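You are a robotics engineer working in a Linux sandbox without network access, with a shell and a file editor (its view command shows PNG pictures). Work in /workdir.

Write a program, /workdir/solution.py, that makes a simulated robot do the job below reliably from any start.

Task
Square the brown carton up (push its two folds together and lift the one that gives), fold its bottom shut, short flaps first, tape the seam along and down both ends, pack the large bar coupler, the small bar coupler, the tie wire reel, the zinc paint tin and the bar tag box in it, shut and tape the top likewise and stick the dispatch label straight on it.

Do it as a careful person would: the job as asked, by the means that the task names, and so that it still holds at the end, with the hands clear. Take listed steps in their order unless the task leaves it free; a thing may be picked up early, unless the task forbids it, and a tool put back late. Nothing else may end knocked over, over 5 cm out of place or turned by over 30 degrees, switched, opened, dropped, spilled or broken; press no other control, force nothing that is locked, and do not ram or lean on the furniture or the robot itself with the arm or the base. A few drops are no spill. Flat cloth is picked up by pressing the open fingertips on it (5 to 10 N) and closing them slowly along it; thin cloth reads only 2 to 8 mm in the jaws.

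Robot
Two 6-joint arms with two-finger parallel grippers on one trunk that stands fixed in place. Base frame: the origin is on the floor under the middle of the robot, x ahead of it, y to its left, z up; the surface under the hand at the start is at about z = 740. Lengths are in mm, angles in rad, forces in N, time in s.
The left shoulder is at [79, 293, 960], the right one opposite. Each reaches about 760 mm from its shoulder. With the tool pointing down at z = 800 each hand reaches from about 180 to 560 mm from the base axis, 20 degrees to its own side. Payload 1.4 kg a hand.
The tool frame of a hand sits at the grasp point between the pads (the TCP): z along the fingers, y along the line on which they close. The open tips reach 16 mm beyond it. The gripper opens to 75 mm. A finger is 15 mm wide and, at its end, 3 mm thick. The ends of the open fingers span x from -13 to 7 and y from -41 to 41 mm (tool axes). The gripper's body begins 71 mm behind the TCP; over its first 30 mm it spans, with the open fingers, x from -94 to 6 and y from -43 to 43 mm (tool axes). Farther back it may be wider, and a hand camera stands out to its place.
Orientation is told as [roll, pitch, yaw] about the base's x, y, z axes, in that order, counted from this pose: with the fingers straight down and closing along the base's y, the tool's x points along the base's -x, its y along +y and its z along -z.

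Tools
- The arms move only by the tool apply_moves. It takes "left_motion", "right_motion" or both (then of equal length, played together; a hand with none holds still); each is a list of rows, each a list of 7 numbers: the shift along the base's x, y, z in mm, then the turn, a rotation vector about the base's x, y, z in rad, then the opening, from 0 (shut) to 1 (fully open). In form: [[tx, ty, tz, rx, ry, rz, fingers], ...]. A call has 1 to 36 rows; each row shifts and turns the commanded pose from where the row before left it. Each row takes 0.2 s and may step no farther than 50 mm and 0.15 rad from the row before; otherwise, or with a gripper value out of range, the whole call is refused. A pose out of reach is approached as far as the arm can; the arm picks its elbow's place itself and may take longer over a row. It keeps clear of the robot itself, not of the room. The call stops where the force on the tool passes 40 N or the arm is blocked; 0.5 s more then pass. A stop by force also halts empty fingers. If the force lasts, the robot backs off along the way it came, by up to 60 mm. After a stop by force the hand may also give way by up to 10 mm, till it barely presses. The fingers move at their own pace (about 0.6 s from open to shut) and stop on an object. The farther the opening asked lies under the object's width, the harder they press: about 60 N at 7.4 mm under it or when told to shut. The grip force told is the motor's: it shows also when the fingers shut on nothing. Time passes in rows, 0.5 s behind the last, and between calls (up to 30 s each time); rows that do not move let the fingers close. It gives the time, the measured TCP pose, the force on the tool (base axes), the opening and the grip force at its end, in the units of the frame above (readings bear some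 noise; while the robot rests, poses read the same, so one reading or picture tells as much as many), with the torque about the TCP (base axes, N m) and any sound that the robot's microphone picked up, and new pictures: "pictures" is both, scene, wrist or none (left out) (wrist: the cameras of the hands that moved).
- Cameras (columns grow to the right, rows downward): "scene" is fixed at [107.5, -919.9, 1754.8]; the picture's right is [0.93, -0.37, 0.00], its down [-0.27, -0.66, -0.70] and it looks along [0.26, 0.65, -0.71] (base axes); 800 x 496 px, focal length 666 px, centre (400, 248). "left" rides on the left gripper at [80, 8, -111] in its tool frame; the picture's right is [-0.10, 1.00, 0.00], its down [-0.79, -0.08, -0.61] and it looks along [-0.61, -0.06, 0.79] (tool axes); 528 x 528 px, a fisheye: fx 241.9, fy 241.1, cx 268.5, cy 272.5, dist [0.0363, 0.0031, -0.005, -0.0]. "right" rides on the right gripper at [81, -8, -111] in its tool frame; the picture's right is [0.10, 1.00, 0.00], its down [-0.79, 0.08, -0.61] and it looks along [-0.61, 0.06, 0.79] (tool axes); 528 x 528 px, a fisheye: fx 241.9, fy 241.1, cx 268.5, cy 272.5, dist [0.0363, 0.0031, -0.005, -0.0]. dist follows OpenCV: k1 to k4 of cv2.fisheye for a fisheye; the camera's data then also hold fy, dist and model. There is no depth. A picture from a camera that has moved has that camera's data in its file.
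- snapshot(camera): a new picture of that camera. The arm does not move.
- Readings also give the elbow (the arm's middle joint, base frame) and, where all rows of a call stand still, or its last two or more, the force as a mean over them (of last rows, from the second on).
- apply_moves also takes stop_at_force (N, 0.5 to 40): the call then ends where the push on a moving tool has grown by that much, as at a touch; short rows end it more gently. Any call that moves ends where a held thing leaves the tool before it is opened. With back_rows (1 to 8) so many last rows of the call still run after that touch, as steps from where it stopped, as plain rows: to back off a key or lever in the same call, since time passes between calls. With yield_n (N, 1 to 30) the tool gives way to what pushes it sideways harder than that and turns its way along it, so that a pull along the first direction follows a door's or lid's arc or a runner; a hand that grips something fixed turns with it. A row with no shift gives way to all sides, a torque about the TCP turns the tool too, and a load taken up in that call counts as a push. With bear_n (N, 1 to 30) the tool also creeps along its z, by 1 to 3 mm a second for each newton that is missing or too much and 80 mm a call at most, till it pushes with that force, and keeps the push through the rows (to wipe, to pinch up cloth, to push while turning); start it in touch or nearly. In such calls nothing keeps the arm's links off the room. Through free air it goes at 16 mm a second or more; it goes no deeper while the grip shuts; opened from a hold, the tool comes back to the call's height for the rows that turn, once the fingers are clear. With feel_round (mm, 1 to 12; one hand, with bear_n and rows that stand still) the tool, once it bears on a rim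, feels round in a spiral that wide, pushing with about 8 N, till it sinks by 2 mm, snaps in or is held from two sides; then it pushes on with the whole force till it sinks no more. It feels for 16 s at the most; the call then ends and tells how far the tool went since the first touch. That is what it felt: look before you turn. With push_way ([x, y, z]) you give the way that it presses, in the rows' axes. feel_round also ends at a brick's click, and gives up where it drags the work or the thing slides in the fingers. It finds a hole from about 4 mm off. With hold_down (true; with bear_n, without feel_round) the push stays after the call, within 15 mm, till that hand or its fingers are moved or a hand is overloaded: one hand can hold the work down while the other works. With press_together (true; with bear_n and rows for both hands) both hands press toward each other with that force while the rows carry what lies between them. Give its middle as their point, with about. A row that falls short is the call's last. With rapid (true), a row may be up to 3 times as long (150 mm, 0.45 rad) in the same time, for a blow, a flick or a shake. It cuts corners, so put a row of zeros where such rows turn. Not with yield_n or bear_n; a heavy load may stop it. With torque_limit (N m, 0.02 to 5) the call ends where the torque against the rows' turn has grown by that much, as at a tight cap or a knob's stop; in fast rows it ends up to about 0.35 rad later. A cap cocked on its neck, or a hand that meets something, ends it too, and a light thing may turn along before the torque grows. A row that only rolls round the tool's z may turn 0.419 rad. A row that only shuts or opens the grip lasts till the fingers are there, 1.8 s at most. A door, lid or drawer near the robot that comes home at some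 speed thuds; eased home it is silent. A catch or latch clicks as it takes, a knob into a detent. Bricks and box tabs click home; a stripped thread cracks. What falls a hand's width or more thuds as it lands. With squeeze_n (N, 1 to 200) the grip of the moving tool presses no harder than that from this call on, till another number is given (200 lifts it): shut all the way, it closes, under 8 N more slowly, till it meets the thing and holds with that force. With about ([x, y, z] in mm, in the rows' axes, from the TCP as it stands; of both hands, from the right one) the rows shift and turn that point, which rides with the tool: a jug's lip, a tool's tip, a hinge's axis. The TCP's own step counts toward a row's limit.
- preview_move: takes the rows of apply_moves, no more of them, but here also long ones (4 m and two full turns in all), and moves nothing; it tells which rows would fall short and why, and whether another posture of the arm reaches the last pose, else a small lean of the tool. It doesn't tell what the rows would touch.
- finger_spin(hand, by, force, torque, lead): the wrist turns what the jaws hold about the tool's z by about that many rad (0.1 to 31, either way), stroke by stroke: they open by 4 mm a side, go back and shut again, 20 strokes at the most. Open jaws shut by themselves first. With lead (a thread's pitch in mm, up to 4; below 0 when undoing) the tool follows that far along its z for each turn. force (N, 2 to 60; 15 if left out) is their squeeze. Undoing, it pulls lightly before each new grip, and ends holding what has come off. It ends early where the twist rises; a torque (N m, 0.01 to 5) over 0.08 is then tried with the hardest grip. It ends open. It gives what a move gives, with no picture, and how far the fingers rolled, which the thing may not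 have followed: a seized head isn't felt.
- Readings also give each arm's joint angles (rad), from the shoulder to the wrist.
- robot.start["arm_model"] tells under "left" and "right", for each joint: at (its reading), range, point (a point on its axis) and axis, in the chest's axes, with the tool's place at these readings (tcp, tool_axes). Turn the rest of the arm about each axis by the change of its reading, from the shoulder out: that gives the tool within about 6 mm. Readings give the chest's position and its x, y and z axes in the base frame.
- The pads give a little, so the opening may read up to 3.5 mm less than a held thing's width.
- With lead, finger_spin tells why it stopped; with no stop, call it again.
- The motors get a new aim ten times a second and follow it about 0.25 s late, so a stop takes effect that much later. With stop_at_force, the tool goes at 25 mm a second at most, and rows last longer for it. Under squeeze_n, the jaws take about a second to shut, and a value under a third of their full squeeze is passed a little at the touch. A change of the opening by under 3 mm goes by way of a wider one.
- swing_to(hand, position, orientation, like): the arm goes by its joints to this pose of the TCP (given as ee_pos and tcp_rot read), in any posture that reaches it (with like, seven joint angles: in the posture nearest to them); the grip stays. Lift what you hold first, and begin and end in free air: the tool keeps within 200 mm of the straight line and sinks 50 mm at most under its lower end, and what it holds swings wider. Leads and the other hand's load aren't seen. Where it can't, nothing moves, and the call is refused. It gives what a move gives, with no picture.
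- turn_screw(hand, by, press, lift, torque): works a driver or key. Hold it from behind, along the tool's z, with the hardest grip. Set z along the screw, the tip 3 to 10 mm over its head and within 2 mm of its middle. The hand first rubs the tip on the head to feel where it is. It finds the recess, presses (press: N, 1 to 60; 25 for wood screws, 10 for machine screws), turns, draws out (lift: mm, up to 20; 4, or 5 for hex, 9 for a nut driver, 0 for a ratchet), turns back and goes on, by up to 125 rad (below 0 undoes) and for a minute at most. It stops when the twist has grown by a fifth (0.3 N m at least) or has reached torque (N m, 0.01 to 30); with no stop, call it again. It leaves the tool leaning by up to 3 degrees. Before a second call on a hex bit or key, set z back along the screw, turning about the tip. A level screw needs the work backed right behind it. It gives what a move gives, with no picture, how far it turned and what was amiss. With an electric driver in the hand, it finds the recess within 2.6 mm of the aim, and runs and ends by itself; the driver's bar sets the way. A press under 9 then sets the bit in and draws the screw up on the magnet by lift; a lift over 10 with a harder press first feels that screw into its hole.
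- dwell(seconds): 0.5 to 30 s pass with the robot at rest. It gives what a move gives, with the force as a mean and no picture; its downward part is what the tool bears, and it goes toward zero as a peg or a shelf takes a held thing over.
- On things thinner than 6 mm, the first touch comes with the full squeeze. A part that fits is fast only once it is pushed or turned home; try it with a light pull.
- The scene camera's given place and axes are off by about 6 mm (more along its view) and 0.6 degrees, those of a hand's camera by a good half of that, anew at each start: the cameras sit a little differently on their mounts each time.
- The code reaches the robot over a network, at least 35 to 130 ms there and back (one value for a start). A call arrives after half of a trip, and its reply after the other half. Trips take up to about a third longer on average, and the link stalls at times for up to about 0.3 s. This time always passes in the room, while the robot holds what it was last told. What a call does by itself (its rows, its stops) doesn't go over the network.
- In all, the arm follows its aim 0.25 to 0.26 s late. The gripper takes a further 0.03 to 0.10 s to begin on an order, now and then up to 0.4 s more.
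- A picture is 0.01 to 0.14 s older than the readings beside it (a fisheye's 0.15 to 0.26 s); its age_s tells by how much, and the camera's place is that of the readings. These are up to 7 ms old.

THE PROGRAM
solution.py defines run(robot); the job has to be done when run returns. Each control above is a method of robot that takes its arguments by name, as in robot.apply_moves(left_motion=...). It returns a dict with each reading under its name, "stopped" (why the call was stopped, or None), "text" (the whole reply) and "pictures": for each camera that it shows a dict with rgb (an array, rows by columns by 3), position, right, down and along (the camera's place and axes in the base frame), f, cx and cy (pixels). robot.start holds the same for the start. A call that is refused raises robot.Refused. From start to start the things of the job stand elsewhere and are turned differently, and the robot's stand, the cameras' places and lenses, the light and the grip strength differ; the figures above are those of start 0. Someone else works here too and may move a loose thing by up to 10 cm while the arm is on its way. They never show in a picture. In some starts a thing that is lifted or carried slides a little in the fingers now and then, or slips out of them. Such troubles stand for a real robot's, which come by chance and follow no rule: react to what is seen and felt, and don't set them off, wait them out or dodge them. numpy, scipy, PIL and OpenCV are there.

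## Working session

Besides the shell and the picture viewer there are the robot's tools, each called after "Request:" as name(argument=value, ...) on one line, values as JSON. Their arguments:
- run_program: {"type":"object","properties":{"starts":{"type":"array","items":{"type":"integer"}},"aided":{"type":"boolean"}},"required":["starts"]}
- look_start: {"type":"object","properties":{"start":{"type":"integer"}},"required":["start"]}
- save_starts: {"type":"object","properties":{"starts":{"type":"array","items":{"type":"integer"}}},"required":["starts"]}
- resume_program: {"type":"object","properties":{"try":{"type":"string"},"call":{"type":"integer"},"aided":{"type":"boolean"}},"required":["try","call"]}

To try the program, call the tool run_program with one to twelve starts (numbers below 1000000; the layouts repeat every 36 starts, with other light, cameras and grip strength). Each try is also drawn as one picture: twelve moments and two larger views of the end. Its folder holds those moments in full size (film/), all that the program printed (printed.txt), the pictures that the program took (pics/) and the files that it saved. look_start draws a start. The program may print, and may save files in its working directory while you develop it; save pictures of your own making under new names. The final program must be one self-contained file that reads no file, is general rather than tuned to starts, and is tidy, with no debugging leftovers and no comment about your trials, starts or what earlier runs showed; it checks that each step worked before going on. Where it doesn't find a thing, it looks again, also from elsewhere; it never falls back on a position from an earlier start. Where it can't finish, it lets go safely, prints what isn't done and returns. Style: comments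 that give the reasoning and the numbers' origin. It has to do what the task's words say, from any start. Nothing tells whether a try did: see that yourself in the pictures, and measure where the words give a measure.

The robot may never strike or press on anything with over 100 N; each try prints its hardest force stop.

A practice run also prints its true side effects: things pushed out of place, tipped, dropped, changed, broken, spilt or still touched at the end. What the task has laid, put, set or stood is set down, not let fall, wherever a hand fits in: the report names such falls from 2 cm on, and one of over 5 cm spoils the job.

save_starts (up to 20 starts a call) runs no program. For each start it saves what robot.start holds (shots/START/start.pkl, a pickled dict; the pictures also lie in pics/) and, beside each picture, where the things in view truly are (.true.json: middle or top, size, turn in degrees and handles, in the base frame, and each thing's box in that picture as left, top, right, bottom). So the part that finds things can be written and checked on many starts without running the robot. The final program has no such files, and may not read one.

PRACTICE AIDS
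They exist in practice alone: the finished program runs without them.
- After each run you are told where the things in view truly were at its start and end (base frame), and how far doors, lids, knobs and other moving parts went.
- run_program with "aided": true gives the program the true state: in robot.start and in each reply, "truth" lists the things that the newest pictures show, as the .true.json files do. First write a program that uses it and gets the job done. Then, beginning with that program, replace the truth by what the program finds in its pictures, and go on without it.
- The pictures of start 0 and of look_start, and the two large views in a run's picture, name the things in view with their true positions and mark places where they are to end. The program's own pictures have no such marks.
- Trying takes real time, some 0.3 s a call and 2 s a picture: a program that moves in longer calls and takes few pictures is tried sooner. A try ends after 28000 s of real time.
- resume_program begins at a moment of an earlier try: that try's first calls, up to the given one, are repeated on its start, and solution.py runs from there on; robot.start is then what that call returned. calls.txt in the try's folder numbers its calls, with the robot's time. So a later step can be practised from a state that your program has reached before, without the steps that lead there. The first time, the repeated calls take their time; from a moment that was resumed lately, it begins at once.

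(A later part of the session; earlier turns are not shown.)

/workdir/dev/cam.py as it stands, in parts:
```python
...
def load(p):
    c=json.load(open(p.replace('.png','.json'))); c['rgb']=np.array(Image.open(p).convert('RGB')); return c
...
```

View /workdir/tmp/a.png

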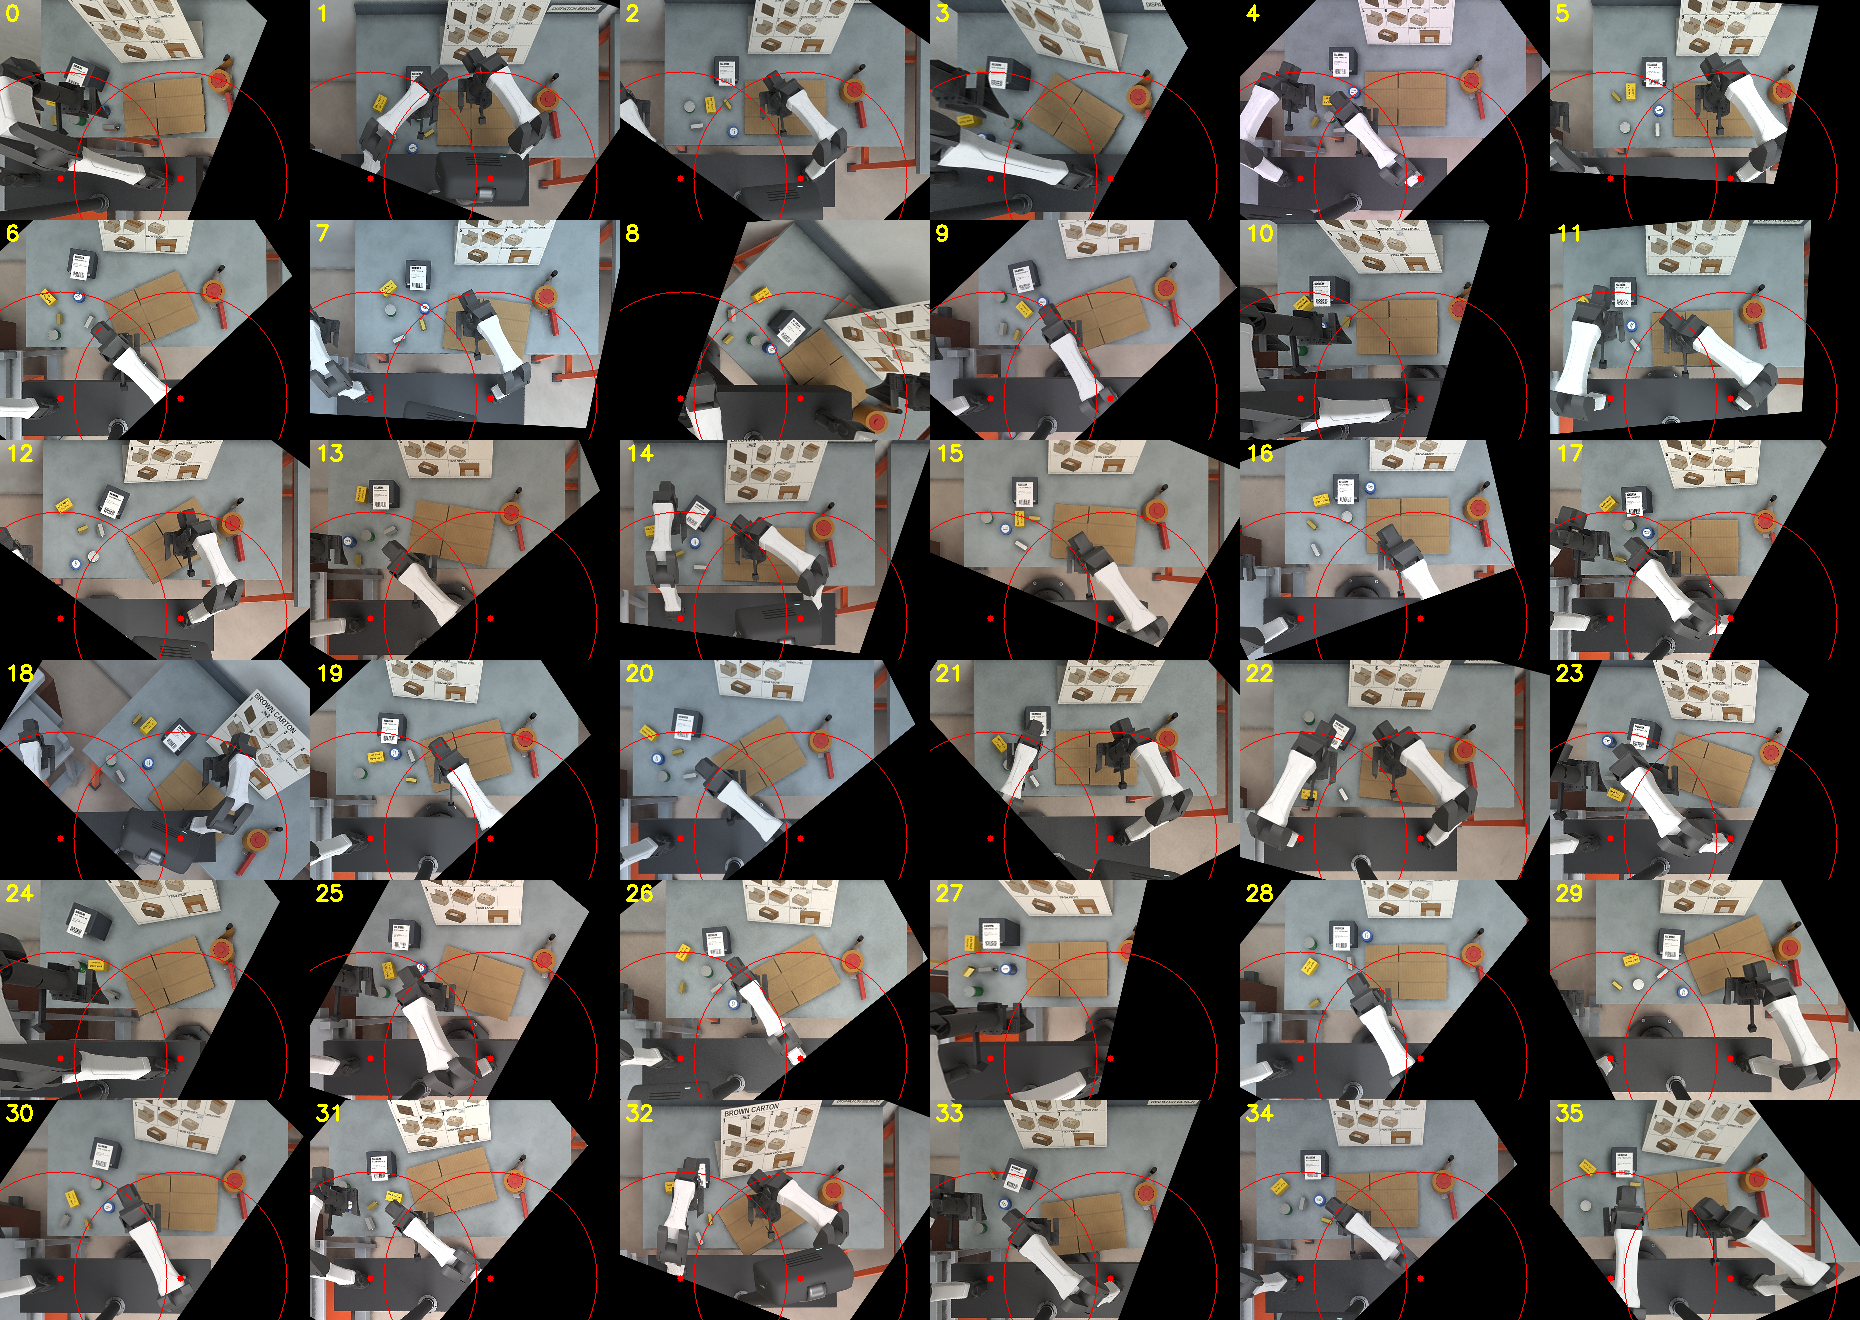

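```bash
cd /workdir; cat > dev/kin.py <<'E'
import numpy as np, math, time, pickle
from scipy.spatial.transform import Rotation as Rot
DOWN=np.diag([-1.,1.,-1.])
def rv(v): return Rot.from_rotvec(np.asarray(v,float)).as_matrix()
def Rx(a): return rv([math.radians(a),0,0])
def Ry(a): return rv([0,math.radians(a),0])
def Rz(a): return rv([0,0,math.radians(a)])
def logR(R): return Rot.from_matrix(R).as_rotvec()
def rpyR(r): return Rot.from_euler('xyz',r).as_matrix()@DOWN
def Rrpy(R): return Rot.from_matrix(R@DOWN).as_euler('xyz')
E
cat > dev/p1.py <<'E'
def run(robot):
    st=robot.start
    P={h:np.array(st[h+'_ee_pos']) for h in('left','right')}
    R={h:rpyR(st[h+'_tcp_rot']) for h in('left','right')}
    def go(h,p,r,g=1,pic=None,**k):
        p=np.array(p,float)
        d=p-P[h]; w=logR(r@R[h].T)
        n=int(max(1,np.ceil(np.linalg.norm(d)/35),np.ceil(np.linalg.norm(w)/0.12)))
        rows=[[*(d/n),*(w/n),g]]*n
        t=time.time()
        if pic: k['pictures']=pic
        o=robot.apply_moves(**{h+'_motion':rows},**k)
        P[h]=p;R[h]=r
        print(h,p,'err',np.round(o[h+'_ee_pos']-p,1),np.round(np.degrees(logR(rpyR(o[h+'_tcp_rot'])@r.T)),1),o[h+'_wrist_force'],o['stopped'],o['time_s'],round(time.time()-t,2))
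        return o
    o=go('right',[420,-560,940],DOWN,pic='both'); print(o['text']); print(o.keys()); print([t['name'] for t in o.get('truth',[])])
    o=go('right',[540,-560,880],Ry(-15)@DOWN,pic='wrist')
    o=go('right',[640,-570,880],Ry(-30)@DOWN,pic='wrist')
    o=go('right',[440,-570,850],DOWN,pic='wrist')
    o=go('right',[520,-440,800],Rz(-80)@Ry(-15)@DOWN,pic='both')
    o=go('right',[400,-480,780],Rz(-70)@Ry(-25)@DOWN,pic='wrist')
    o=go('right',[400,-480,900],Rz(-70)@Ry(-25)@DOWN)
    o=go('right',[400,-680,900],Rz(20)@DOWN)
    o=go('right',[400,-680,790],Rz(45)@DOWN,pic='both');print(o['text'])
    o=go('right',[400,-680,900],Rz(20)@DOWN)
    o=go('right',[620,-300,900],Ry(-80)@DOWN,pic='both')
    o=go('right',[400,-100,900],Rz(90)@Ry(-60)@DOWN,g=0,pic='both')
    o=go('left',[400,100,900],Rz(-90)@Ry(-60)@DOWN,pic='both')
    o=go('right',[400,-50,860],DOWN,g=0)
    robot.snapshot(camera='left')
    o=go('right',[400,-50,860],DOWN,g=1)
    robot.snapshot(camera='left')
    o=go('right',[400,-50,860],Rz(-60)@DOWN,g=1)
    robot.snapshot(camera='left')
    o=go('right',[400,-100,860],Rz(90)@DOWN,g=1)
    robot.snapshot(camera='left')
    o=go('right',[400,-100,860],Rz(90)@DOWN,g=0)
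    o=robot.snapshot(camera='left'); print(o.keys())
    print(robot.preview_move(right_motion=[[500,0,0,0,0,0,1]]))
E
cat dev/kin.py dev/p1.py > solution.py
```

```text
(no output)
```

Request:
run_program(starts=[4], aided=true)

```text
start 4: the program ran to its end; ended at 44 s after 24 calls; force stops 0; side effects: none; picture: runs/003_start4/film.png
truly, at the start (base frame, mm): brown carton middle [460.0, -145.0, 742.0], turned -90.0 degrees; large bar coupler middle [297.0, 89.0, 756.0], turned -177.0 degrees; brown carton inside top [415.0, -145.0, 828.0], turned -90.0 degrees; small bar coupler middle [340.0, 220.0, 753.0], turned -120.0 degrees; tie wire reel middle [488.0, 22.0, 755.0], turned 95.0 degrees; zinc paint tin middle [362.0, 138.0, 760.0], turned 86.0 degrees; bar tag box middle [444.0, 137.0, 755.0], turned 88.0 degrees; dispatch label middle [605.0, 70.0, 815.0], turned -90.0 degrees; brown carton left bottom flap middle [370.0, -110.0, 749.0], turned to 0.0 degrees (shut 90.0, open 0.0); brown carton front bottom flap middle [366.0, -145.0, 742.0], turned to 0.0 degrees (shut 90.0, open 0.0); brown carton left wall middle [460.0, -110.0, 749.0], turned to 2.0 degrees (shut 90.0, open 0.0); label feeder middle [631.0, 70.0, 777.0], turned -90.0 degrees; brown carton back bottom flap middle [366.0, -315.0, 752.0], turned to 0.0 degrees (shut 90.0, open 0.0); brown carton left top flap middle [550.0, -110.0, 749.0], turned to 0.0 degrees (shut 90.0, open 0.0); brown carton back wall middle [460.0, -315.0, 752.0], turned to 178.0 degrees (shut 90.0, open 0.0); brown carton front top flap middle [554.0, -145.0, 742.0], turned to 0.0 degrees (shut 90.0, open 0.0)
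truly, at the end (base frame, mm): brown carton middle [460.0, -145.0, 742.0], turned -90.0 degrees; large bar coupler middle [297.0, 89.0, 756.0], turned -177.0 degrees; brown carton inside top [415.0, -145.0, 828.0], turned -90.0 degrees; small bar coupler middle [340.0, 220.0, 753.0], turned -120.0 degrees; tie wire reel middle [488.0, 22.0, 755.0], turned 95.0 degrees; zinc paint tin middle [362.0, 138.0, 760.0], turned 86.0 degrees; bar tag box middle [444.0, 137.0, 755.0], turned 88.0 degrees; dispatch label middle [605.0, 70.0, 815.0], turned -90.0 degrees; brown carton left bottom flap middle [370.0, -110.0, 749.0], turned to 0.0 degrees (shut 90.0, open 0.0); brown carton front bottom flap middle [366.0, -145.0, 742.0], turned to 0.0 degrees (shut 90.0, open 0.0); brown carton left wall middle [460.0, -110.0, 749.0], turned to 2.0 degrees (shut 90.0, open 0.0); label feeder middle [631.0, 70.0, 777.0], turned -90.0 degrees; brown carton back bottom flap middle [366.0, -315.0, 752.0], turned to 0.0 degrees (shut 90.0, open 0.0); brown carton left top flap middle [550.0, -110.0, 749.0], turned to 0.0 degrees (shut 90.0, open 0.0); brown carton front top flap middle [554.0, -145.0, 742.0], turned to 0.0 degrees (shut 90.0, open 0.0); brown carton back wall middle [460.0, -315.0, 752.0], turned to 178.0 degrees (shut 90.0, open 0.0)
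truly, parts that move: brown carton left bottom flap turns from 90 (shut) to 0 (open) degrees: 0 at the start, 0 to 0 on the way, 0 at the end; brown carton front bottom flap turns from 90 (shut) to 0 (open) degrees: 0 at the start, 0 to 0 on the way, 0 at the end; brown carton left wall turns from 90 (shut) to 0 (open) degrees: 2 at the start, 2 to 2 on the way, 2 at the end; brown carton back bottom flap turns from 90 (shut) to 0 (open) degrees: 0 at the start, 0 to 0 on the way, 0 at the end; brown carton left top flap turns from 90 (shut) to 0 (open) degrees: 0 at the start, 0 to 0 on the way, 0 at the end; brown carton back wall turns from 90 (shut) to 0 (open) degrees: 178 at the start, 178 to 178 on the way, 178 at the end; brown carton front top flap turns from 90 (shut) to 0 (open) degrees: 0 at the start, 0 to 0 on the way, 0 at the end; brown carton right wall turns from 90 (shut) to 0 (open) degrees: 2 at the start, 2 to 2 on the way, 2 at the end
772.0]}, {'name': 'brown carton inside', 'top': [415.0, -145.0, 828.0], 'size': [228.0, 158.0], 'yaw': -90.0}, {'name': 'small bar coupler', 'centre': [340.0, 220.0, 753.0], 'size': [30.0, 50.0, 26.0], 'yaw': -120.0, 'tilt': 0, 'foot_top_z': [740.0, 766.0]}, {'name': 'tie wire reel', 'centre': [488.0, 22.0, 755.0], 'size': [56.0, 56.0, 30.0], 'yaw': 95.0, 'tilt': 0, 'foot_top_z': [740.0, 770.0]}, {'name': 'zinc paint tin', 'centre': [362.0, 138.0, 760.0], 'size': [52.0, 52.0, 40.0], 'yaw': 86.0, 'tilt': 0, 'foot_top_z': [740.0, 780.0]}, {'name': 'bar tag box', 'centre': [444.0, 137.0, 755.0], 'size': [75.0, 45.0, 30.0], 'yaw': 88.0, 'tilt': 0, 'foot_top_z': [740.0, 770.0]}, {'name': 'dispatch label', 'centre': [605.0, 70.0, 815.0], 'size': [76.0, 114.0, 0.0], 'yaw': -90.0, 'tilt': 0, 'foot_top_z': [814.0, 816.0]},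 {'name': 'brown carton left bottom flap', 'centre': [370.0, -110.0, 749.0], 'handles': [[335.0, -137.0, 750.0]], 'moves': 'turns', 'axis': [0.0, -1.0, 0.03], 'pivot': [413.0, -110.0, 749.0], 'now': 0.0, 'shut_open': [90.0, 0.0]}, {'name': 'brown carton front bottom flap', 'centre': [366.0, -145.0, 742.0], 'handles': [[331.0, -106.0, 742.0]], 'moves': 'turns', 'axis': [0.0, 1.0, 0.0], 'pivot': [409.0, -145.0, 742.0], 'now': 0.0, 'shut_open': [90.0, 0.0]}, {'name': 'brown carton left wall', 'centre': [460.0, -110.0, 749.0], 'moves': 'turns', 'axis': [-1.0, 0.0, 0.0], 'pivot': [460.0, -195.0, 750.0], 'now': 2.0, 'shut_open': [90.0, 0.0]}, {'name': 'label feeder', 'centre': [631.0, 70.0, 777.0], 'size': [120.0, 118.0, 75.0], 'yaw': -90.0, 'tilt': 0, 'foot_top_z': [740.0, 815.0]}, {'name': 'brown carton back bottom flap', 'centre': [366.0, -315.0, 752.0], 'handles': [[331.0, -354.0, 752.0]], 'moves': 'turns', 'axis': [0.0, -1.0, 0.0], 'pivot': [409.0, -315.0, 752.0], 'now': 0.0, 'shut_open': [90.0, 0.0]}, {'name': 'brown carton left top flap', 'centre': [550.0, -110.0, 749.0], 'handles': [[585.0, -110.0, 749.0]], 'moves': 'turns', 'axis': [0.0, 1.0, -0.03], 'pivot': [507.0, -110.0, 749.0], 'now': 0.0, 'shut_open': [90.0, 0.0]}, {'name': 'brown carton front top flap', 'centre': [554.0, -145.0, 742.0], 'handles': [[589.0, -145.0, 742.0]], 'moves': 'turns', 'axis': [0.0, -1.0, 0.0], 'pivot': [511.0, -145.0, 742.0], 'now': 0.0, 'shut_open': [90.0, 0.0]}, {'name': 'brown carton back wall', 'centre': [460.0, -315.0, 752.0], 'moves': 'turns', 'axis': [-1.0, 0.0, 0.0], 'pivot': [460.0, -435.0, 750.0], 'now': 178.0, 'shut_open': [90.0, 0.0]}], 'pictures': {}}
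```

```bash
cd /workdir; ls runs/003_start4 runs/003_start4/*/; cut -c1-700 runs/003_start4/printed.txt; head -5 runs/003_start4/calls.txt | cut -c1-300
```

```text
runs/003_start4:
calls.txt
film
film.png
pics
printed.txt
solution.py

runs/003_start4/film/:
00_0s.png
01_4s.png
02_11s.png
03_17s.png
04_19s.png
05_24s.png
06_24s.png
07_27s.png
08_31s.png
09_36s.png
10_43s.png
11_44s.png

runs/003_start4/pics/:
000_left.json
000_left.png
000_right.json
000_right.png
000_scene.json
000_scene.png
001_right.json
001_right.png
001_scene.json
001_scene.png
002_right.json
002_right.png
003_right.json
003_right.png
004_right.json
004_right.png
005_right.json
005_right.png
005_scene.json
005_scene.png
006_right.json
006_right.png
010_right.json
010_right.png
010_scene.json
010_scene.png
012_right.json
012_right.png
012_scene.json
012_scene.png
013_right.json
013_right.png
013_scene.json
013_scene.png
014_left.json
014_left.png
014_scene.json
014_scene.png
016_left.json
016_left.png
019_left.json
019_left.png
021_left.json
021_left.png
024_left.json
024_left.png
026_left.json
026_left.png
right [ 420. -560.  940.] err [-4.4  9.6  2. ] [-0.9  0.   0. ] [-2.5, 0.5, -0.2] None 3.6 4.35
time_s: 3.6
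left_ee_pos: [355.5, 171.1, 958.6]
left_tcp_rot: [-0.009, 0.0, 0.0]
left_wrist_force: [0.0, -0.8, -0.6]
left_ft_torque: [-0.03, -0.03, 0.0]
left_finger_gap: 75.0
left_finger_force: 0.1
left_joint angles: [0.36, 0.351, 0.0, 1.497, 1.292, 1.562, 0.358]
left_elbow: [164.0, 261.1, 1208.1]
right_ee_pos: [415.6, -550.4, 942.0]
right_tcp_rot: [-0.016, 0.0, 0.0]
right_wrist_force: [-2.5, 0.5, -0.2]
right_ft_torque: [-0.08, 0.02, -0.02]
right_finger_gap: 75.0
right_finger_force: 0.0
right_joint angles: [-0.555, 0.878, 0.0, 0.719, 1.536, 1.583, -0.555]
right_elbow: [250.0, -417.9, 1129.1]
right hand out of reach, approached as far as the arm can: row 15 (row 15: joint 4 at its end (1 is at the shoulder); short by 12.0 mm and 0.0 rad)
right joints allow a turn about the tool's z of: [0.175, -1.396]
chest position: [0.0, -0.1, 960.1]
chest axes: [[1.0, 0.0, 0.0], [0.0, 1.0, 0.0], [0.0, 0.0, 1.0]]
dict_keys(['stopped', 'text', 'time_s', 'left_ee_pos', 'left_tcp_rot', 'left_wrist_force', 'left_ft_torque', 'left_finger_gap', 'left_finger_force', 'left_joint angles', 'left_elbow', 'right_ee_pos', 'right_tcp_rot', 'right_wrist_force', 'right_ft_torque', 'right_finger_gap', 'right_finger_force', 'right_joint angles', 'right_elbow', 'right hand out of reach, approached as far as the arm can', "right joints allow a turn about the tool's z of", 'chest position', 'chest axes', 'truth', 'pictures'])
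['brown carton', 'large bar coupler', 'brown carton inside', 'small bar coupler', 'tie wire reel', 'zinc paint tin', 'bar tag box', 'dispatch label', 'red tape gun', 'brown carton right wall', 'brown carton right bottom flap', 'brown carton back wall', 'brown carton back bottom flap', 'brown carton back top flap', 'label feeder', 'brown carton left bottom flap']
right [ 540. -560.  880.] err [-34.8  11.5  17.6] [-0.4  3.   0. ] [-1.9, 0.8, 0.9] None 5.0 1.83
right [ 640. -570.  880.] err [-132.1   21.4   16.4] [-0.7 17.6 -0.1] [-0.6, 0.4, 0.8] None 5.8 1.38
right [ 440. -570.  850.] err [-131.6   24.5   11.8] [ 0.3 17.5 -0. ] [1.4, -0.3, 0.4] None 7.7 2.18
right [ 520. -440.  800.] err [-132.5   23.1   12.8] [17.5  3.5 -0. ] [2.2, -0.7, -0.3] None 10.7 3.7
right [ 400. -480.  780.] err [-131.6   24.4   13.7] [16.8  6.3 -0.1] [1.2, -1.1, 0.2] None 12.1 2.17
right [ 400. -480.  900.] err [-130.8   27.1   10.8] [16.9  6.4  0. ] [-0.5, 0.5, -0.4] None 13.5 1.11
right [ 400. -680.  900.] err [-130.2   24.8   15.6] [-6.2 16.   0.2] [-1.5, 2.4, -0.5] None 17.1 2.53
right [ 400. -680.  790.] err [-132.7   25.6   12.2] [-12.4  12.3  -0.3] [1.0, -0.6, 0.5] None 18.5 3.88
time_s: 18.5
left_ee_pos: [355.5, 171.1, 958.6]
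left_tcp_rot: [-0.009, 0.0, -0.002]
left_wrist_force: [0.1, 0.2, 0.5]
left_ft_torque: [-0.01, -0.03, 0.0]
left_finger_gap: 75.0
left_finger_force: 0.0
left_joint angles: [0.36, 0.351, 0.0, 1.497, 1.292, 1.562, 0.36]
left_elbow: [164.0, 261.1, 1208.1]
right_ee_pos: [267.3, -654.4, 802.2]
right_tcp_rot: [-0.003, 0.305, 0.78]
right_wrist_force: [1.0, -0.6, 0.5]
right_ft_torque: [0.01, 0.04, 0.0]
right_finger_gap: 75.0
right_finger_force: 0.0
right_joint angles: [-0.817, 0.689, 0.0, 1.719, 0.721, 1.874, -1.597]
right_elbow: [189.0, -436.9, 1164.2]
right joints allow a turn about the tool's z of: [3.84, -0.349]
chest position: [0.0, -0.1, 960.1]
chest axes: [[1.0, 0.0, 0.0], [0.0, 1.0, 0.0], [0.0, 0.0, 1.0]]
right [ 400. -680.  900.] err [-131.7   25.2   14.9] [-6.6 16.5  0.2] [-2.1, 2.2, -0.4] None 20.3 1.86
right [ 620. -300.  900.] err [-130.1   22.4   16.4] [-0.  17.6  0.1] [-0.5, -0.7, 0.3] None 23.5 4.56
right [ 400. -100.  900.] err [-130.7   19.6   13.6] [-17.6  -0.   -0.6] [-2.4, 0.1, -0.9] None 27.0 5.59
left [400. 100. 900.] err [-0.5 -1.2 -0.8] [ 0.1 -0.2  0.3] [-0.8, -1.2, 0.8] None 30.8 5.26
right [400. -50. 860.] err [-132.5   23.5   13.8] [-0.2 17.   0.5] [-1.9, -0.1, 0.7] None 34.6 3.04
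right [400. -50. 860.] err [-132.5   24.    14.2] [-0.1 17.3  0.2] [-1.0, -0.4, -0.4] None 35.9 1.07
right [400. -50. 860.] err [-132.8   22.9   12.8] [14.9  9.2  0.2] [0.3, -0.2, -0.1] None 38.4 2.01
right [ 400. -100.  860.] err [-131.5   34.7   12.2] [-17.1   5.6 -36.4] [0.1, 0.4, -0.3] None 42.8 3.45
right [ 400. -100.  860.] err [-131.9   34.3   12.5] [-17.3   5.5 -36. ] [-0.7, -1.7, -0.5] None 44.1 0.98
dict_keys(['stopped', 'text', 'taken', 'truth', 'pictures'])
{'stopped': None, 'text': 'right hand would fall short: row 1 (row 1: joint 4 at its end (1 is at the shoulder); short by 413.0 mm and 0.0 rad; no clear posture reaches the last pose from here)', 'right hand would fall short': 'row 1 (row 1: joint 4 at its end (1 is at the shoulder); short by 413.0 mm and 0.0 rad; no clear posture reaches the last pose from here)', 'truth': [{'name': 'brown carton', 'centre': [460.0, -145.0, 742.0], 'size': [240.0, 101.0, 4.0], 'yaw': -90.0, 'tilt': 0, 'foot_top_z': [740.0, 743.0]}, {'name': 'large bar coupler', 'centre': [297.0, 89.0, 756.0], 'size': [37.0, 60.0, 32.0], 'yaw': -177.0, 'tilt': 0, 'foot_top_z': [740.0, 772.0]}, {'name': 'brown carton inside',
1 3.6 s apply_moves
2 5.0 s apply_moves
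3 5.8 s apply_moves
4 7.7 s apply_moves
5 10.7 s apply_moves
```

View /workdir/runs/003_start4/film.png

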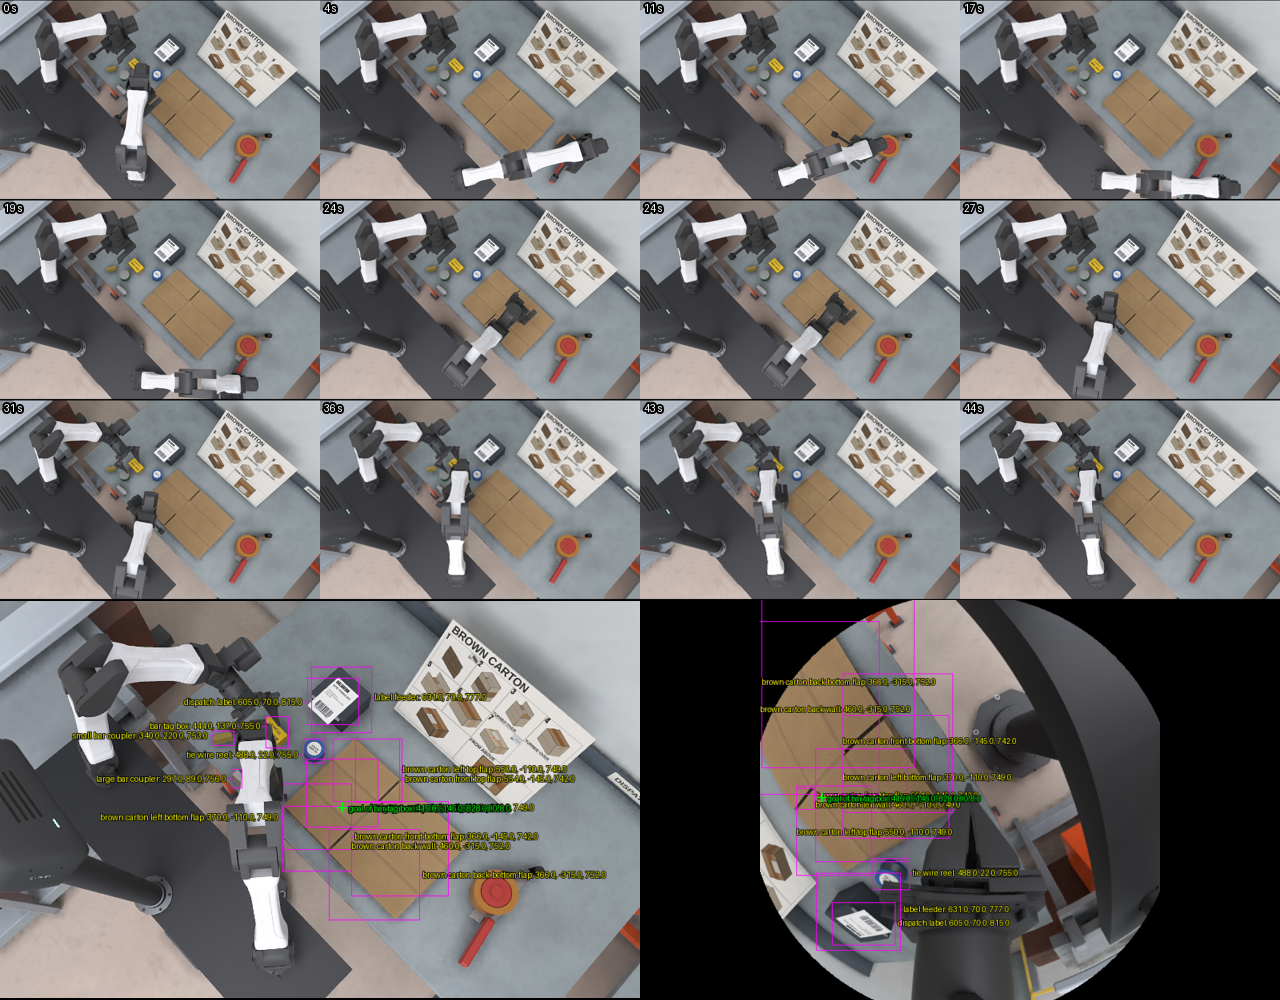

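```bash
cd /workdir; cat > dev/mont.py <<'E'
import sys,glob
from PIL import Image,ImageDraw
# usage: mont.py out cols width files...
out,cols,w=sys.argv[1],int(sys.argv[2]),int(sys.argv[3]); fs=sys.argv[4:]
ims=[Image.open(f).convert('RGB') for f in fs]
ims=[i.resize((w,int(i.height*w/i.width)),Image.LANCZOS) for i in ims]
rows=[ims[i:i+cols] for i in range(0,len(ims),cols)]
H=[max(i.height for i in r) for r in rows]
M=Image.new('RGB',(cols*w,sum(H)));y=0;k=0
for r,h in zip(rows,H):
    for j,i in enumerate(r):
        M.paste(i,(j*w,y)); d=ImageDraw.Draw(M); t=fs[k].split('/')[-1][:-4]; d.rectangle((j*w,y,j*w+7*len(t),y+12),fill=0); d.text((j*w+2,y),t,fill=(255,255,0));k+=1
    y+=h
M.save(out)
E
cd runs/003_start4/pics; python3 /workdir/dev/mont.py /workdir/tmp/a.png 3 600 001_right.png 002_right.png 003_right.png 004_right.png 005_right.png 006_right.png 012_right.png 014_left.png 016_left.png
```

```text
(no output)
```

View /workdir/tmp/a.png

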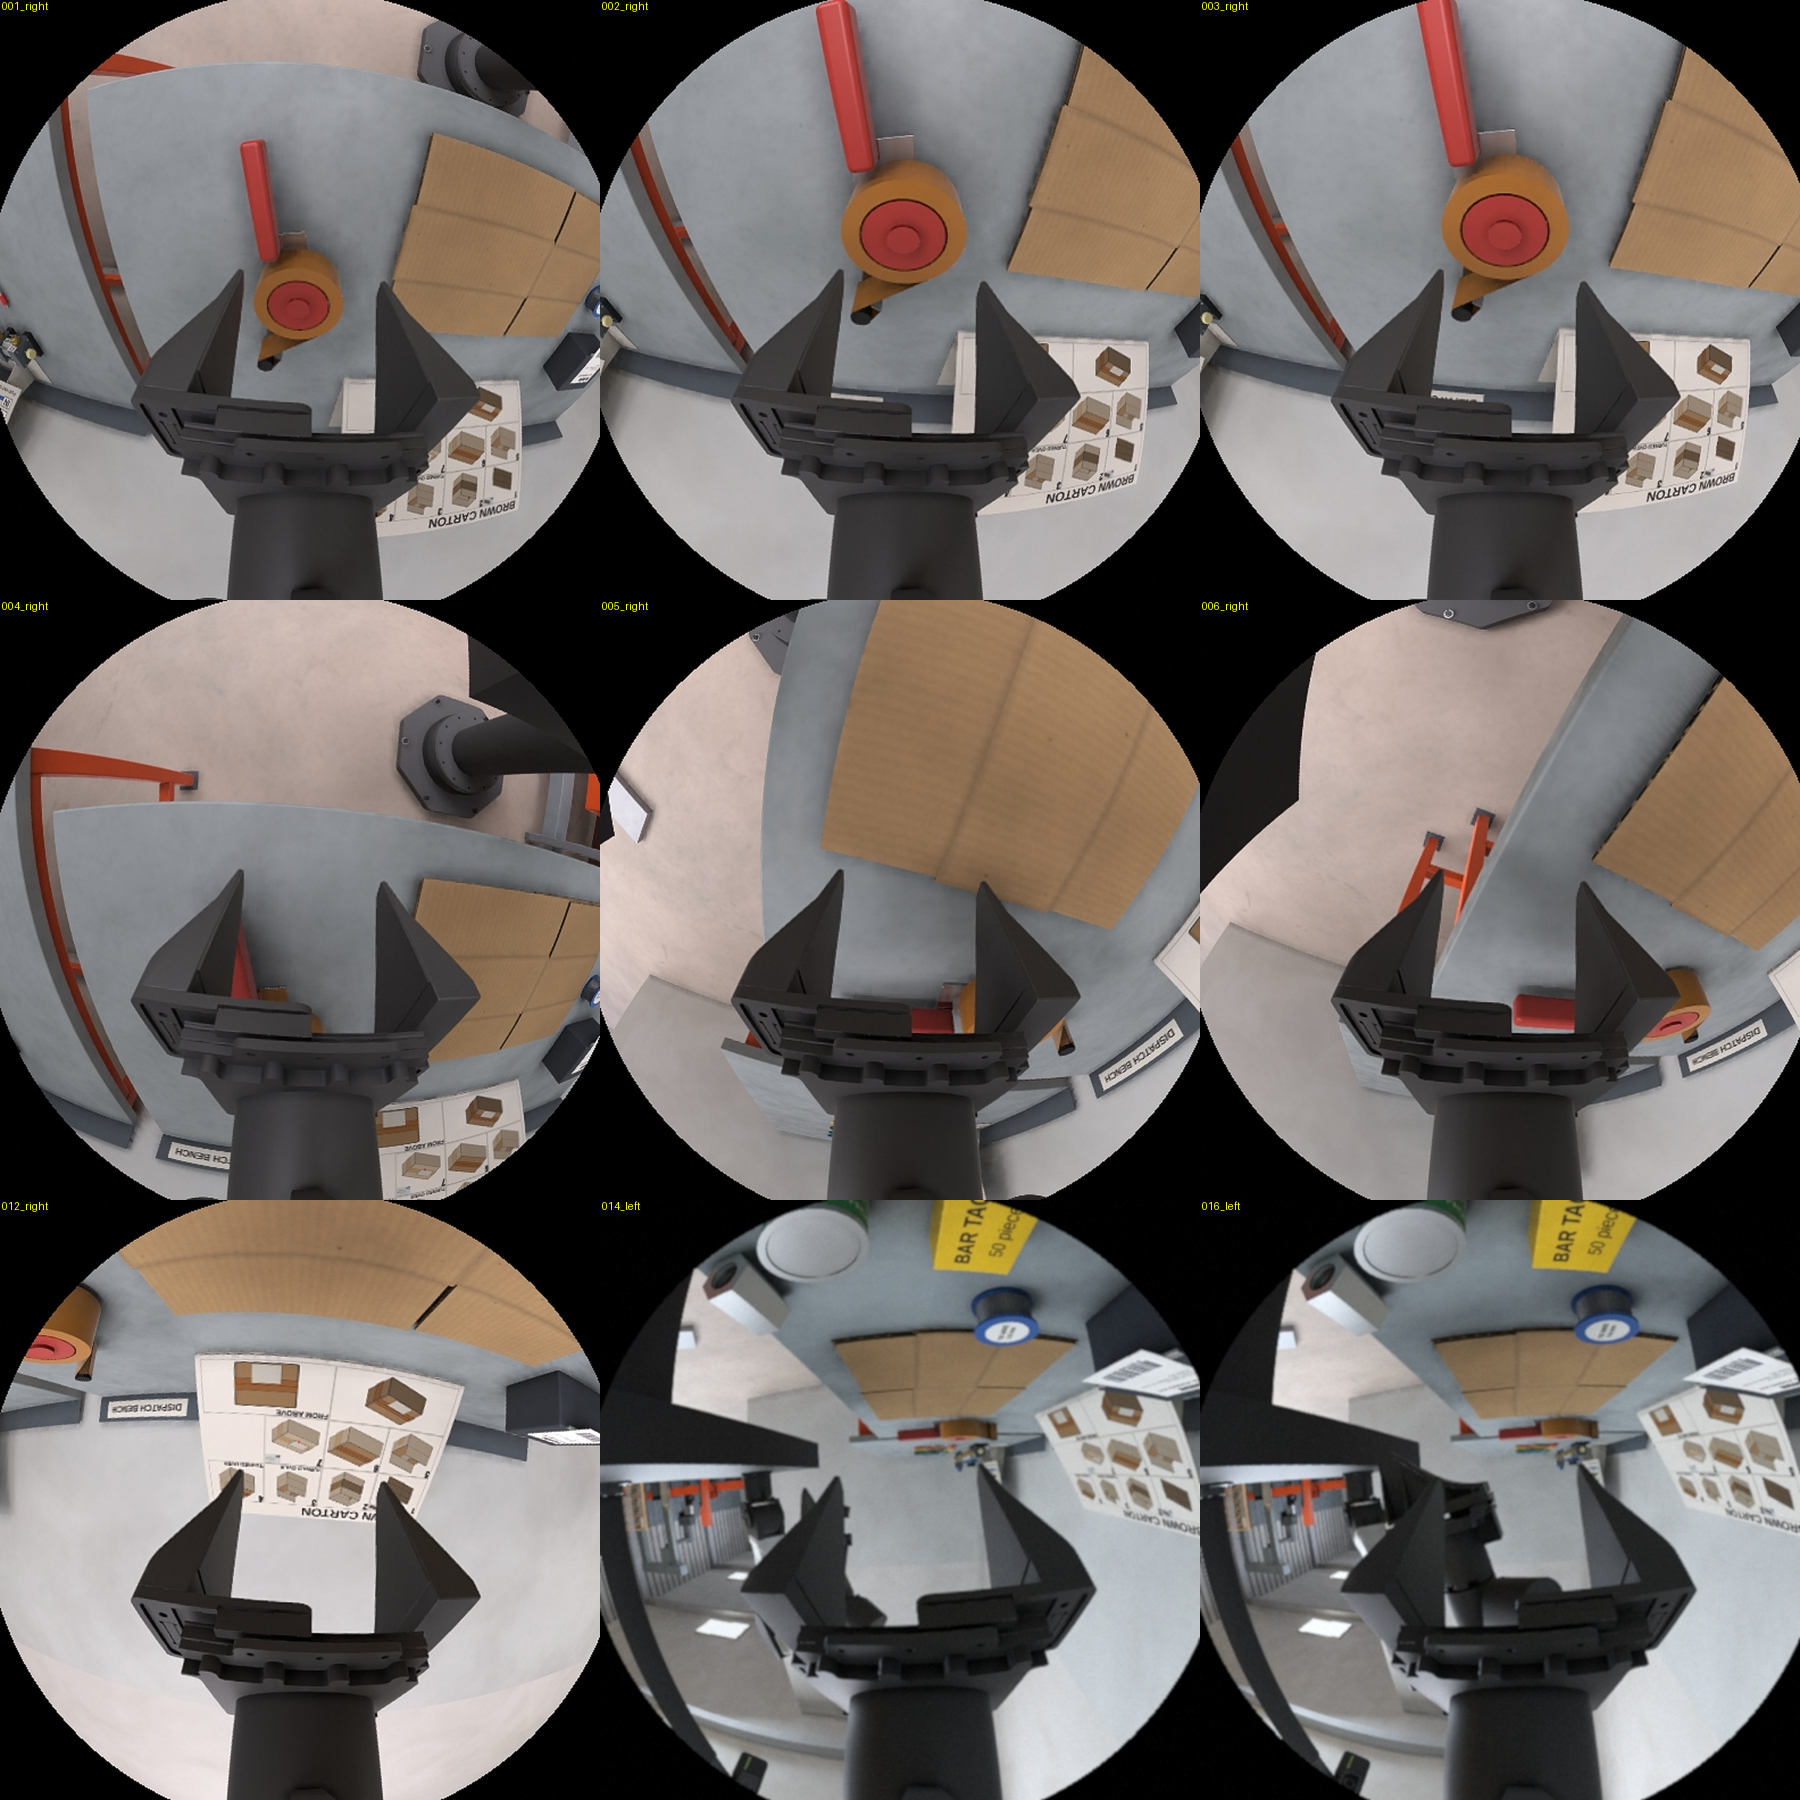

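```bash
cd /workdir; cat >> dev/kin.py <<'E'
SIDE={'left':1.0,'right':-1.0}
QLO=np.array([-2.583,-1.535,0.035,-1.535,0.035,-2.059]); QHI=np.array([3.019,2.059,3.054,1.535,3.106,2.059])
UPPER,FORE,FORE_BEND,WRIST,HAND,CRANK,CHEST=264.0,252.24,0.2402,74.0,166.2,44.1,960.0
def _ry(a):
    c,s=math.cos(a),math.sin(a); return np.array([[c,0,s],[0,1,0],[-s,0,c]])
def _rz(a):
    c,s=math.cos(a),math.sin(a); return np.array([[c,-s,0],[s,c,0],[0,0,1]])
def _rx(a):
    c,s=math.cos(a),math.sin(a); return np.array([[1,0,0],[0,c,-s],[0,s,c]])
def chain(h,q):
    s=-SIDE[h]
    A=_rz(s*q[0]); p1=np.array([60,300*SIDE[h],CHEST])+20*A[:,0]
    p2=p1+UPPER*(A@_ry(q[1]))[:,2]
    p3=p2+FORE*(A@_ry(q[1]+q[2]-FORE_BEND))[:,2]
    B=A@_ry(q[1]+q[2]+q[3]); p4=p3+WRIST*B[:,2]
    R=B@_rx(s*(q[4]-math.pi/2))@_rz(s*q[5])
    return p1,p2,p3,p4,p4+HAND*R[:,2]+CRANK*R[:,0],R,B
def fk(h,q): return chain(h,q)[4:6]
def ik(h,p,R):
    s=-SIDE[h]
    w=np.asarray(p,float)-HAND*R[:,2]-CRANK*R[:,0]-[60,300*SIDE[h],CHEST]
    az=math.atan2(w[1],w[0]); L=_rz(-az)@R
    pitch=math.atan2(L[0,2],L[2,2])
    if pitch<-0.8: pitch+=2*math.pi
    lean=-math.asin(max(-1,min(1,L[1,2])))
    M=_rx(-lean)@_ry(-pitch)@L; roll=math.atan2(M[1,0],M[0,0])
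    r=math.hypot(w[0],w[1])-20-WRIST*math.sin(pitch); z=w[2]-WRIST*math.cos(pitch)
    c=(r*r+z*z-UPPER**2-FORE**2)/(2*UPPER*FORE)
    if abs(c)>1: return None
    e=math.acos(c)
    q1=math.atan2(r,z)-math.atan2(FORE*math.sin(e),UPPER+FORE*c)
    q2=e+FORE_BEND
    return np.array([s*az,q1,q2,pitch-q1-q2,math.pi/2+s*lean,s*roll])
def margin(h,p,R):
    q=ik(h,p,R)
    if q is None: return -1.0
    return float(min((q-QLO).min(),(QHI-q).min(),q[2]-FORE_BEND-0.2))
def unit(v):
    v=np.asarray(v,float); return v/np.linalg.norm(v)
def axes(z,x=None,y=None):
    z=unit(z)
    if x is not None: y=unit(np.cross(z,x)); x=np.cross(y,z)
    else: x=unit(np.cross(y,z)); y=np.cross(z,x)
    return np.column_stack([x,y,z])
E
cat > dev/drv.py <<'E'
np.set_printoptions(precision=1,suppress=True,linewidth=200)
HANDS=('left','right')
class Drv:
    def __init__(s,robot):
        s.r=robot; s.o=robot.start; s.P={};s.R={};s.G={}; s.T={}; s.n=0; s.log=[]
        for h in HANDS: s.sync(h); s.G[h]=s.o[h+'_finger_gap']/75 if s.o[h+'_finger_force']<3 else 0
        s.note(s.o)
    def note(s,o):
        for t in o.get('truth',[]) or []: s.T[t['name'].replace('brown carton ','')]=t
        s.log.append({k:v for k,v in o.items() if k not in('pictures',)})
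    def save(s): pickle.dump(s.log,open('log.pkl','wb'))
    def pose(s,h): return np.array(s.o[h+'_ee_pos']),rpyR(s.o[h+'_tcp_rot'])
    def sync(s,h): s.P[h],s.R[h]=s.pose(h)
    def snap(s,*cs):
        for c in cs:
            o=s.r.snapshot(camera=c); s.note(o); s.n+=1
        return o['pictures'][c]
    def play(s,paths,tag='',**k):
        n=max(len(v) for v in paths.values())
        for h in paths: paths[h]=list(paths[h])+[paths[h][-1]]*(n-len(paths[h]))
        for h in paths:
            m=min(margin(h,p,R) for p,R,g in paths[h])
            if m<0: print('!! margin',tag,h,m,ik(h,*paths[h][-1][:2]))
        for i in range(0,n,36):
            a={}
            for h,pa in paths.items():
                rows=[]
                for p,R,g in pa[i:i+36]:
                    rows.append([*map(float,p-s.P[h]),*map(float,logR(R@s.R[h].T)),float(g)]); s.P[h],s.R[h],s.G[h]=p,R,g
                a[h+'_motion']=rows
            s.o=o=s.r.apply_moves(**a,**k); s.note(o); s.n+=1
            odd={x:y for x,y in o.items() if x not in('stopped','text','time_s','truth','pictures','chest position','chest axes') and not x.startswith(('left_','right_')) and 'joints allow' not in x}
            if odd or o['stopped']: print('   **',o['stopped'],odd)
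            if o['stopped']: break
        for h in paths:
            p,R=s.pose(h)
            print(f'{s.n} t{o["time_s"]} {tag} {h[0]}',p,'err',p-s.P[h],np.degrees(logR(R@s.R[h].T)),'F',o[h+'_wrist_force'],'gap',o[h+'_finger_gap'],o[h+'_finger_force'])
            if o['stopped'] or any('out of reach' in x and x.startswith(h) for x in o): s.sync(h)
        return o
    def line(s,h,ways,v=30,w=0.12):
        out=[];p0,R0,g0=s.P[h],s.R[h],s.G[h]
        for wy in ways:
            p,R,g=(list(wy)+[None,None])[:3]
            p=p0 if p is None else np.array(p,float); R=R0 if R is None else R; g=g0 if g is None else g
            r=logR(R@R0.T); n=int(max(1,np.ceil(np.linalg.norm(p-p0)/v),np.ceil(np.linalg.norm(r)/w)))
            out+=[(p0+(p-p0)*t,rv(r*t)@R0,g) for t in np.arange(1,n+1)/n]; p0,R0,g0=p,R,g
        return out
    def jline(s,h,p,R,g=None,v=35,w=0.12):
        q0=ik(h,s.P[h],s.R[h]);q1=ik(h,p,R); g=s.G[h] if g is None else g
        n=1
        while True:
            ps=[fk(h,q0+(q1-q0)*t) for t in np.arange(n+1)/n]
            if all(np.linalg.norm(a[0]-b[0])<=v and np.linalg.norm(logR(a[1]@b[1].T))<=w for a,b in zip(ps,ps[1:])): break
            n+=1
        return [(a,b,g) for a,b in ps[1:]]
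    def go(s,h,p=None,R=None,g=None,v=30,tag='',**k): return s.play({h:s.line(h,[(p,R,g)],v)},tag,**k)
    def jgo(s,h,p,R,g=None,tag='',**k): return s.play({h:s.jline(h,np.array(p,float),R,g)},tag,**k)
    def rel(s,h,d,**k): return s.go(h,s.P[h]+np.array(d,float),**k)
    def state(s):
        c=s.T.get('brown carton',{})
        cur={t['name'].replace('brown carton ','') for t in s.log[-1].get('truth',[])}
        print('      carton',c.get('centre'),c.get('yaw'),c.get('tilt'),' '.join(f"{''.join(w[0] for w in n.split())}={t['now']:.0f}{'' if n in cur else '?'}" for n,t in sorted(s.T.items(),key=lambda a:a[0].split()[::-1]) if 'now' in t))
E
python3 -c "
import sys; sys.path.insert(0,'dev')
from kin import *
np.set_printoptions(precision=3,suppress=True)
for s in (0,8,20):
  d=pickle.load(open(f'shots/{s}/start.pkl','rb'))
  for h in SIDE:
    m=d['arm_model'][h];q=np.delete(m['at'],2);p,R=fk(h,q)
    print(p-[0,0,960]-m['tcp'],np.abs(R-np.array(m['tool_axes']).T).max(),ik(h,p,R)-q, m['point'][0])
q=np.array([-0.817, 0.689, 1.719, 0.721, 1.874, -1.597]);p,R=fk('right',q);print(p,Rrpy(R))
"
cat > dev/p2.py <<'E'
def run(robot):
    d=Drv(robot)
    d.jgo('right',[430,-560,900],Ry(-10)@DOWN); d.snap('right')
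    for n,t in d.T.items():
        if 'tape' in n: print(t)
    d.jgo('left',[400,60,930],Rz(-80)@Ry(-55)@DOWN)
    d.jgo('right',[420,-80,860],DOWN,g=1); d.snap('left')
    d.jgo('right',[420,-110,860],Rz(80)@DOWN,g=1); d.snap('left')
    d.go('right',g=0); d.snap('left','right')
    d.jgo('right',[580,-520,830],Rz(-70)@Ry(-30)@DOWN,g=1); d.snap('right')
    d.jgo('right',[650,-560,830],Rz(-50)@Ry(-50)@DOWN,g=1); d.snap('right')
    d.jgo('right',[640,-620,830],Rz(-10)@Ry(-55)@DOWN,g=1); d.snap('right')
    d.jgo('right',[500,-640,830],Rz(40)@Ry(-10)@Rx(-20)@DOWN,g=1); d.snap('right')
    d.jgo('right',[500,-640,830],Rz(-90)@Ry(-20)@Rx(20)@DOWN,g=1); d.snap('right')
    d.jgo('right',[700,-300,930],Ry(-60)@DOWN,g=1); d.snap('right')
    for n,t in d.T.items():
        if 'tape' in n: print(t)
    print(d.T.keys())
    d.save()
E
cat dev/kin.py dev/drv.py dev/p2.py > solution.py
```

```text
[-0.066  0.061  0.185] 0.00014966778003338275 [ 0. -0.  0. -0.  0. -0.] [60.0, 300.0, -40.9]
[-0.08   0.043  0.081] 0.0001493872841208427 [ 0.  0.  0. -0.  0.  0.] [60.0, -300.0, -40.9]
[-0.13  -0.025  0.101] 5.033372445870793e-05 [ 0.  0.  0. -0.  0.  0.] [60.0, 300.0, -40.9]
[-0.098 -0.034  0.177] 0.00020548931700903718 [-0. -0. -0.  0.  0. -0.] [60.0, -300.0, -40.9]
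[-0.081 -0.035  0.15 ] 6.358791003763372e-05 [-0.  0. -0.  0.  0. -0.] [60.0, 300.0, -40.9]
[-0.031 -0.038  0.124] 0.00012228619946974897 [ 0.  0.  0. -0.  0.  0.] [60.0, -300.0, -40.9]
[ 267.161 -654.667  802.552] [-0.005  0.303  0.777]
```

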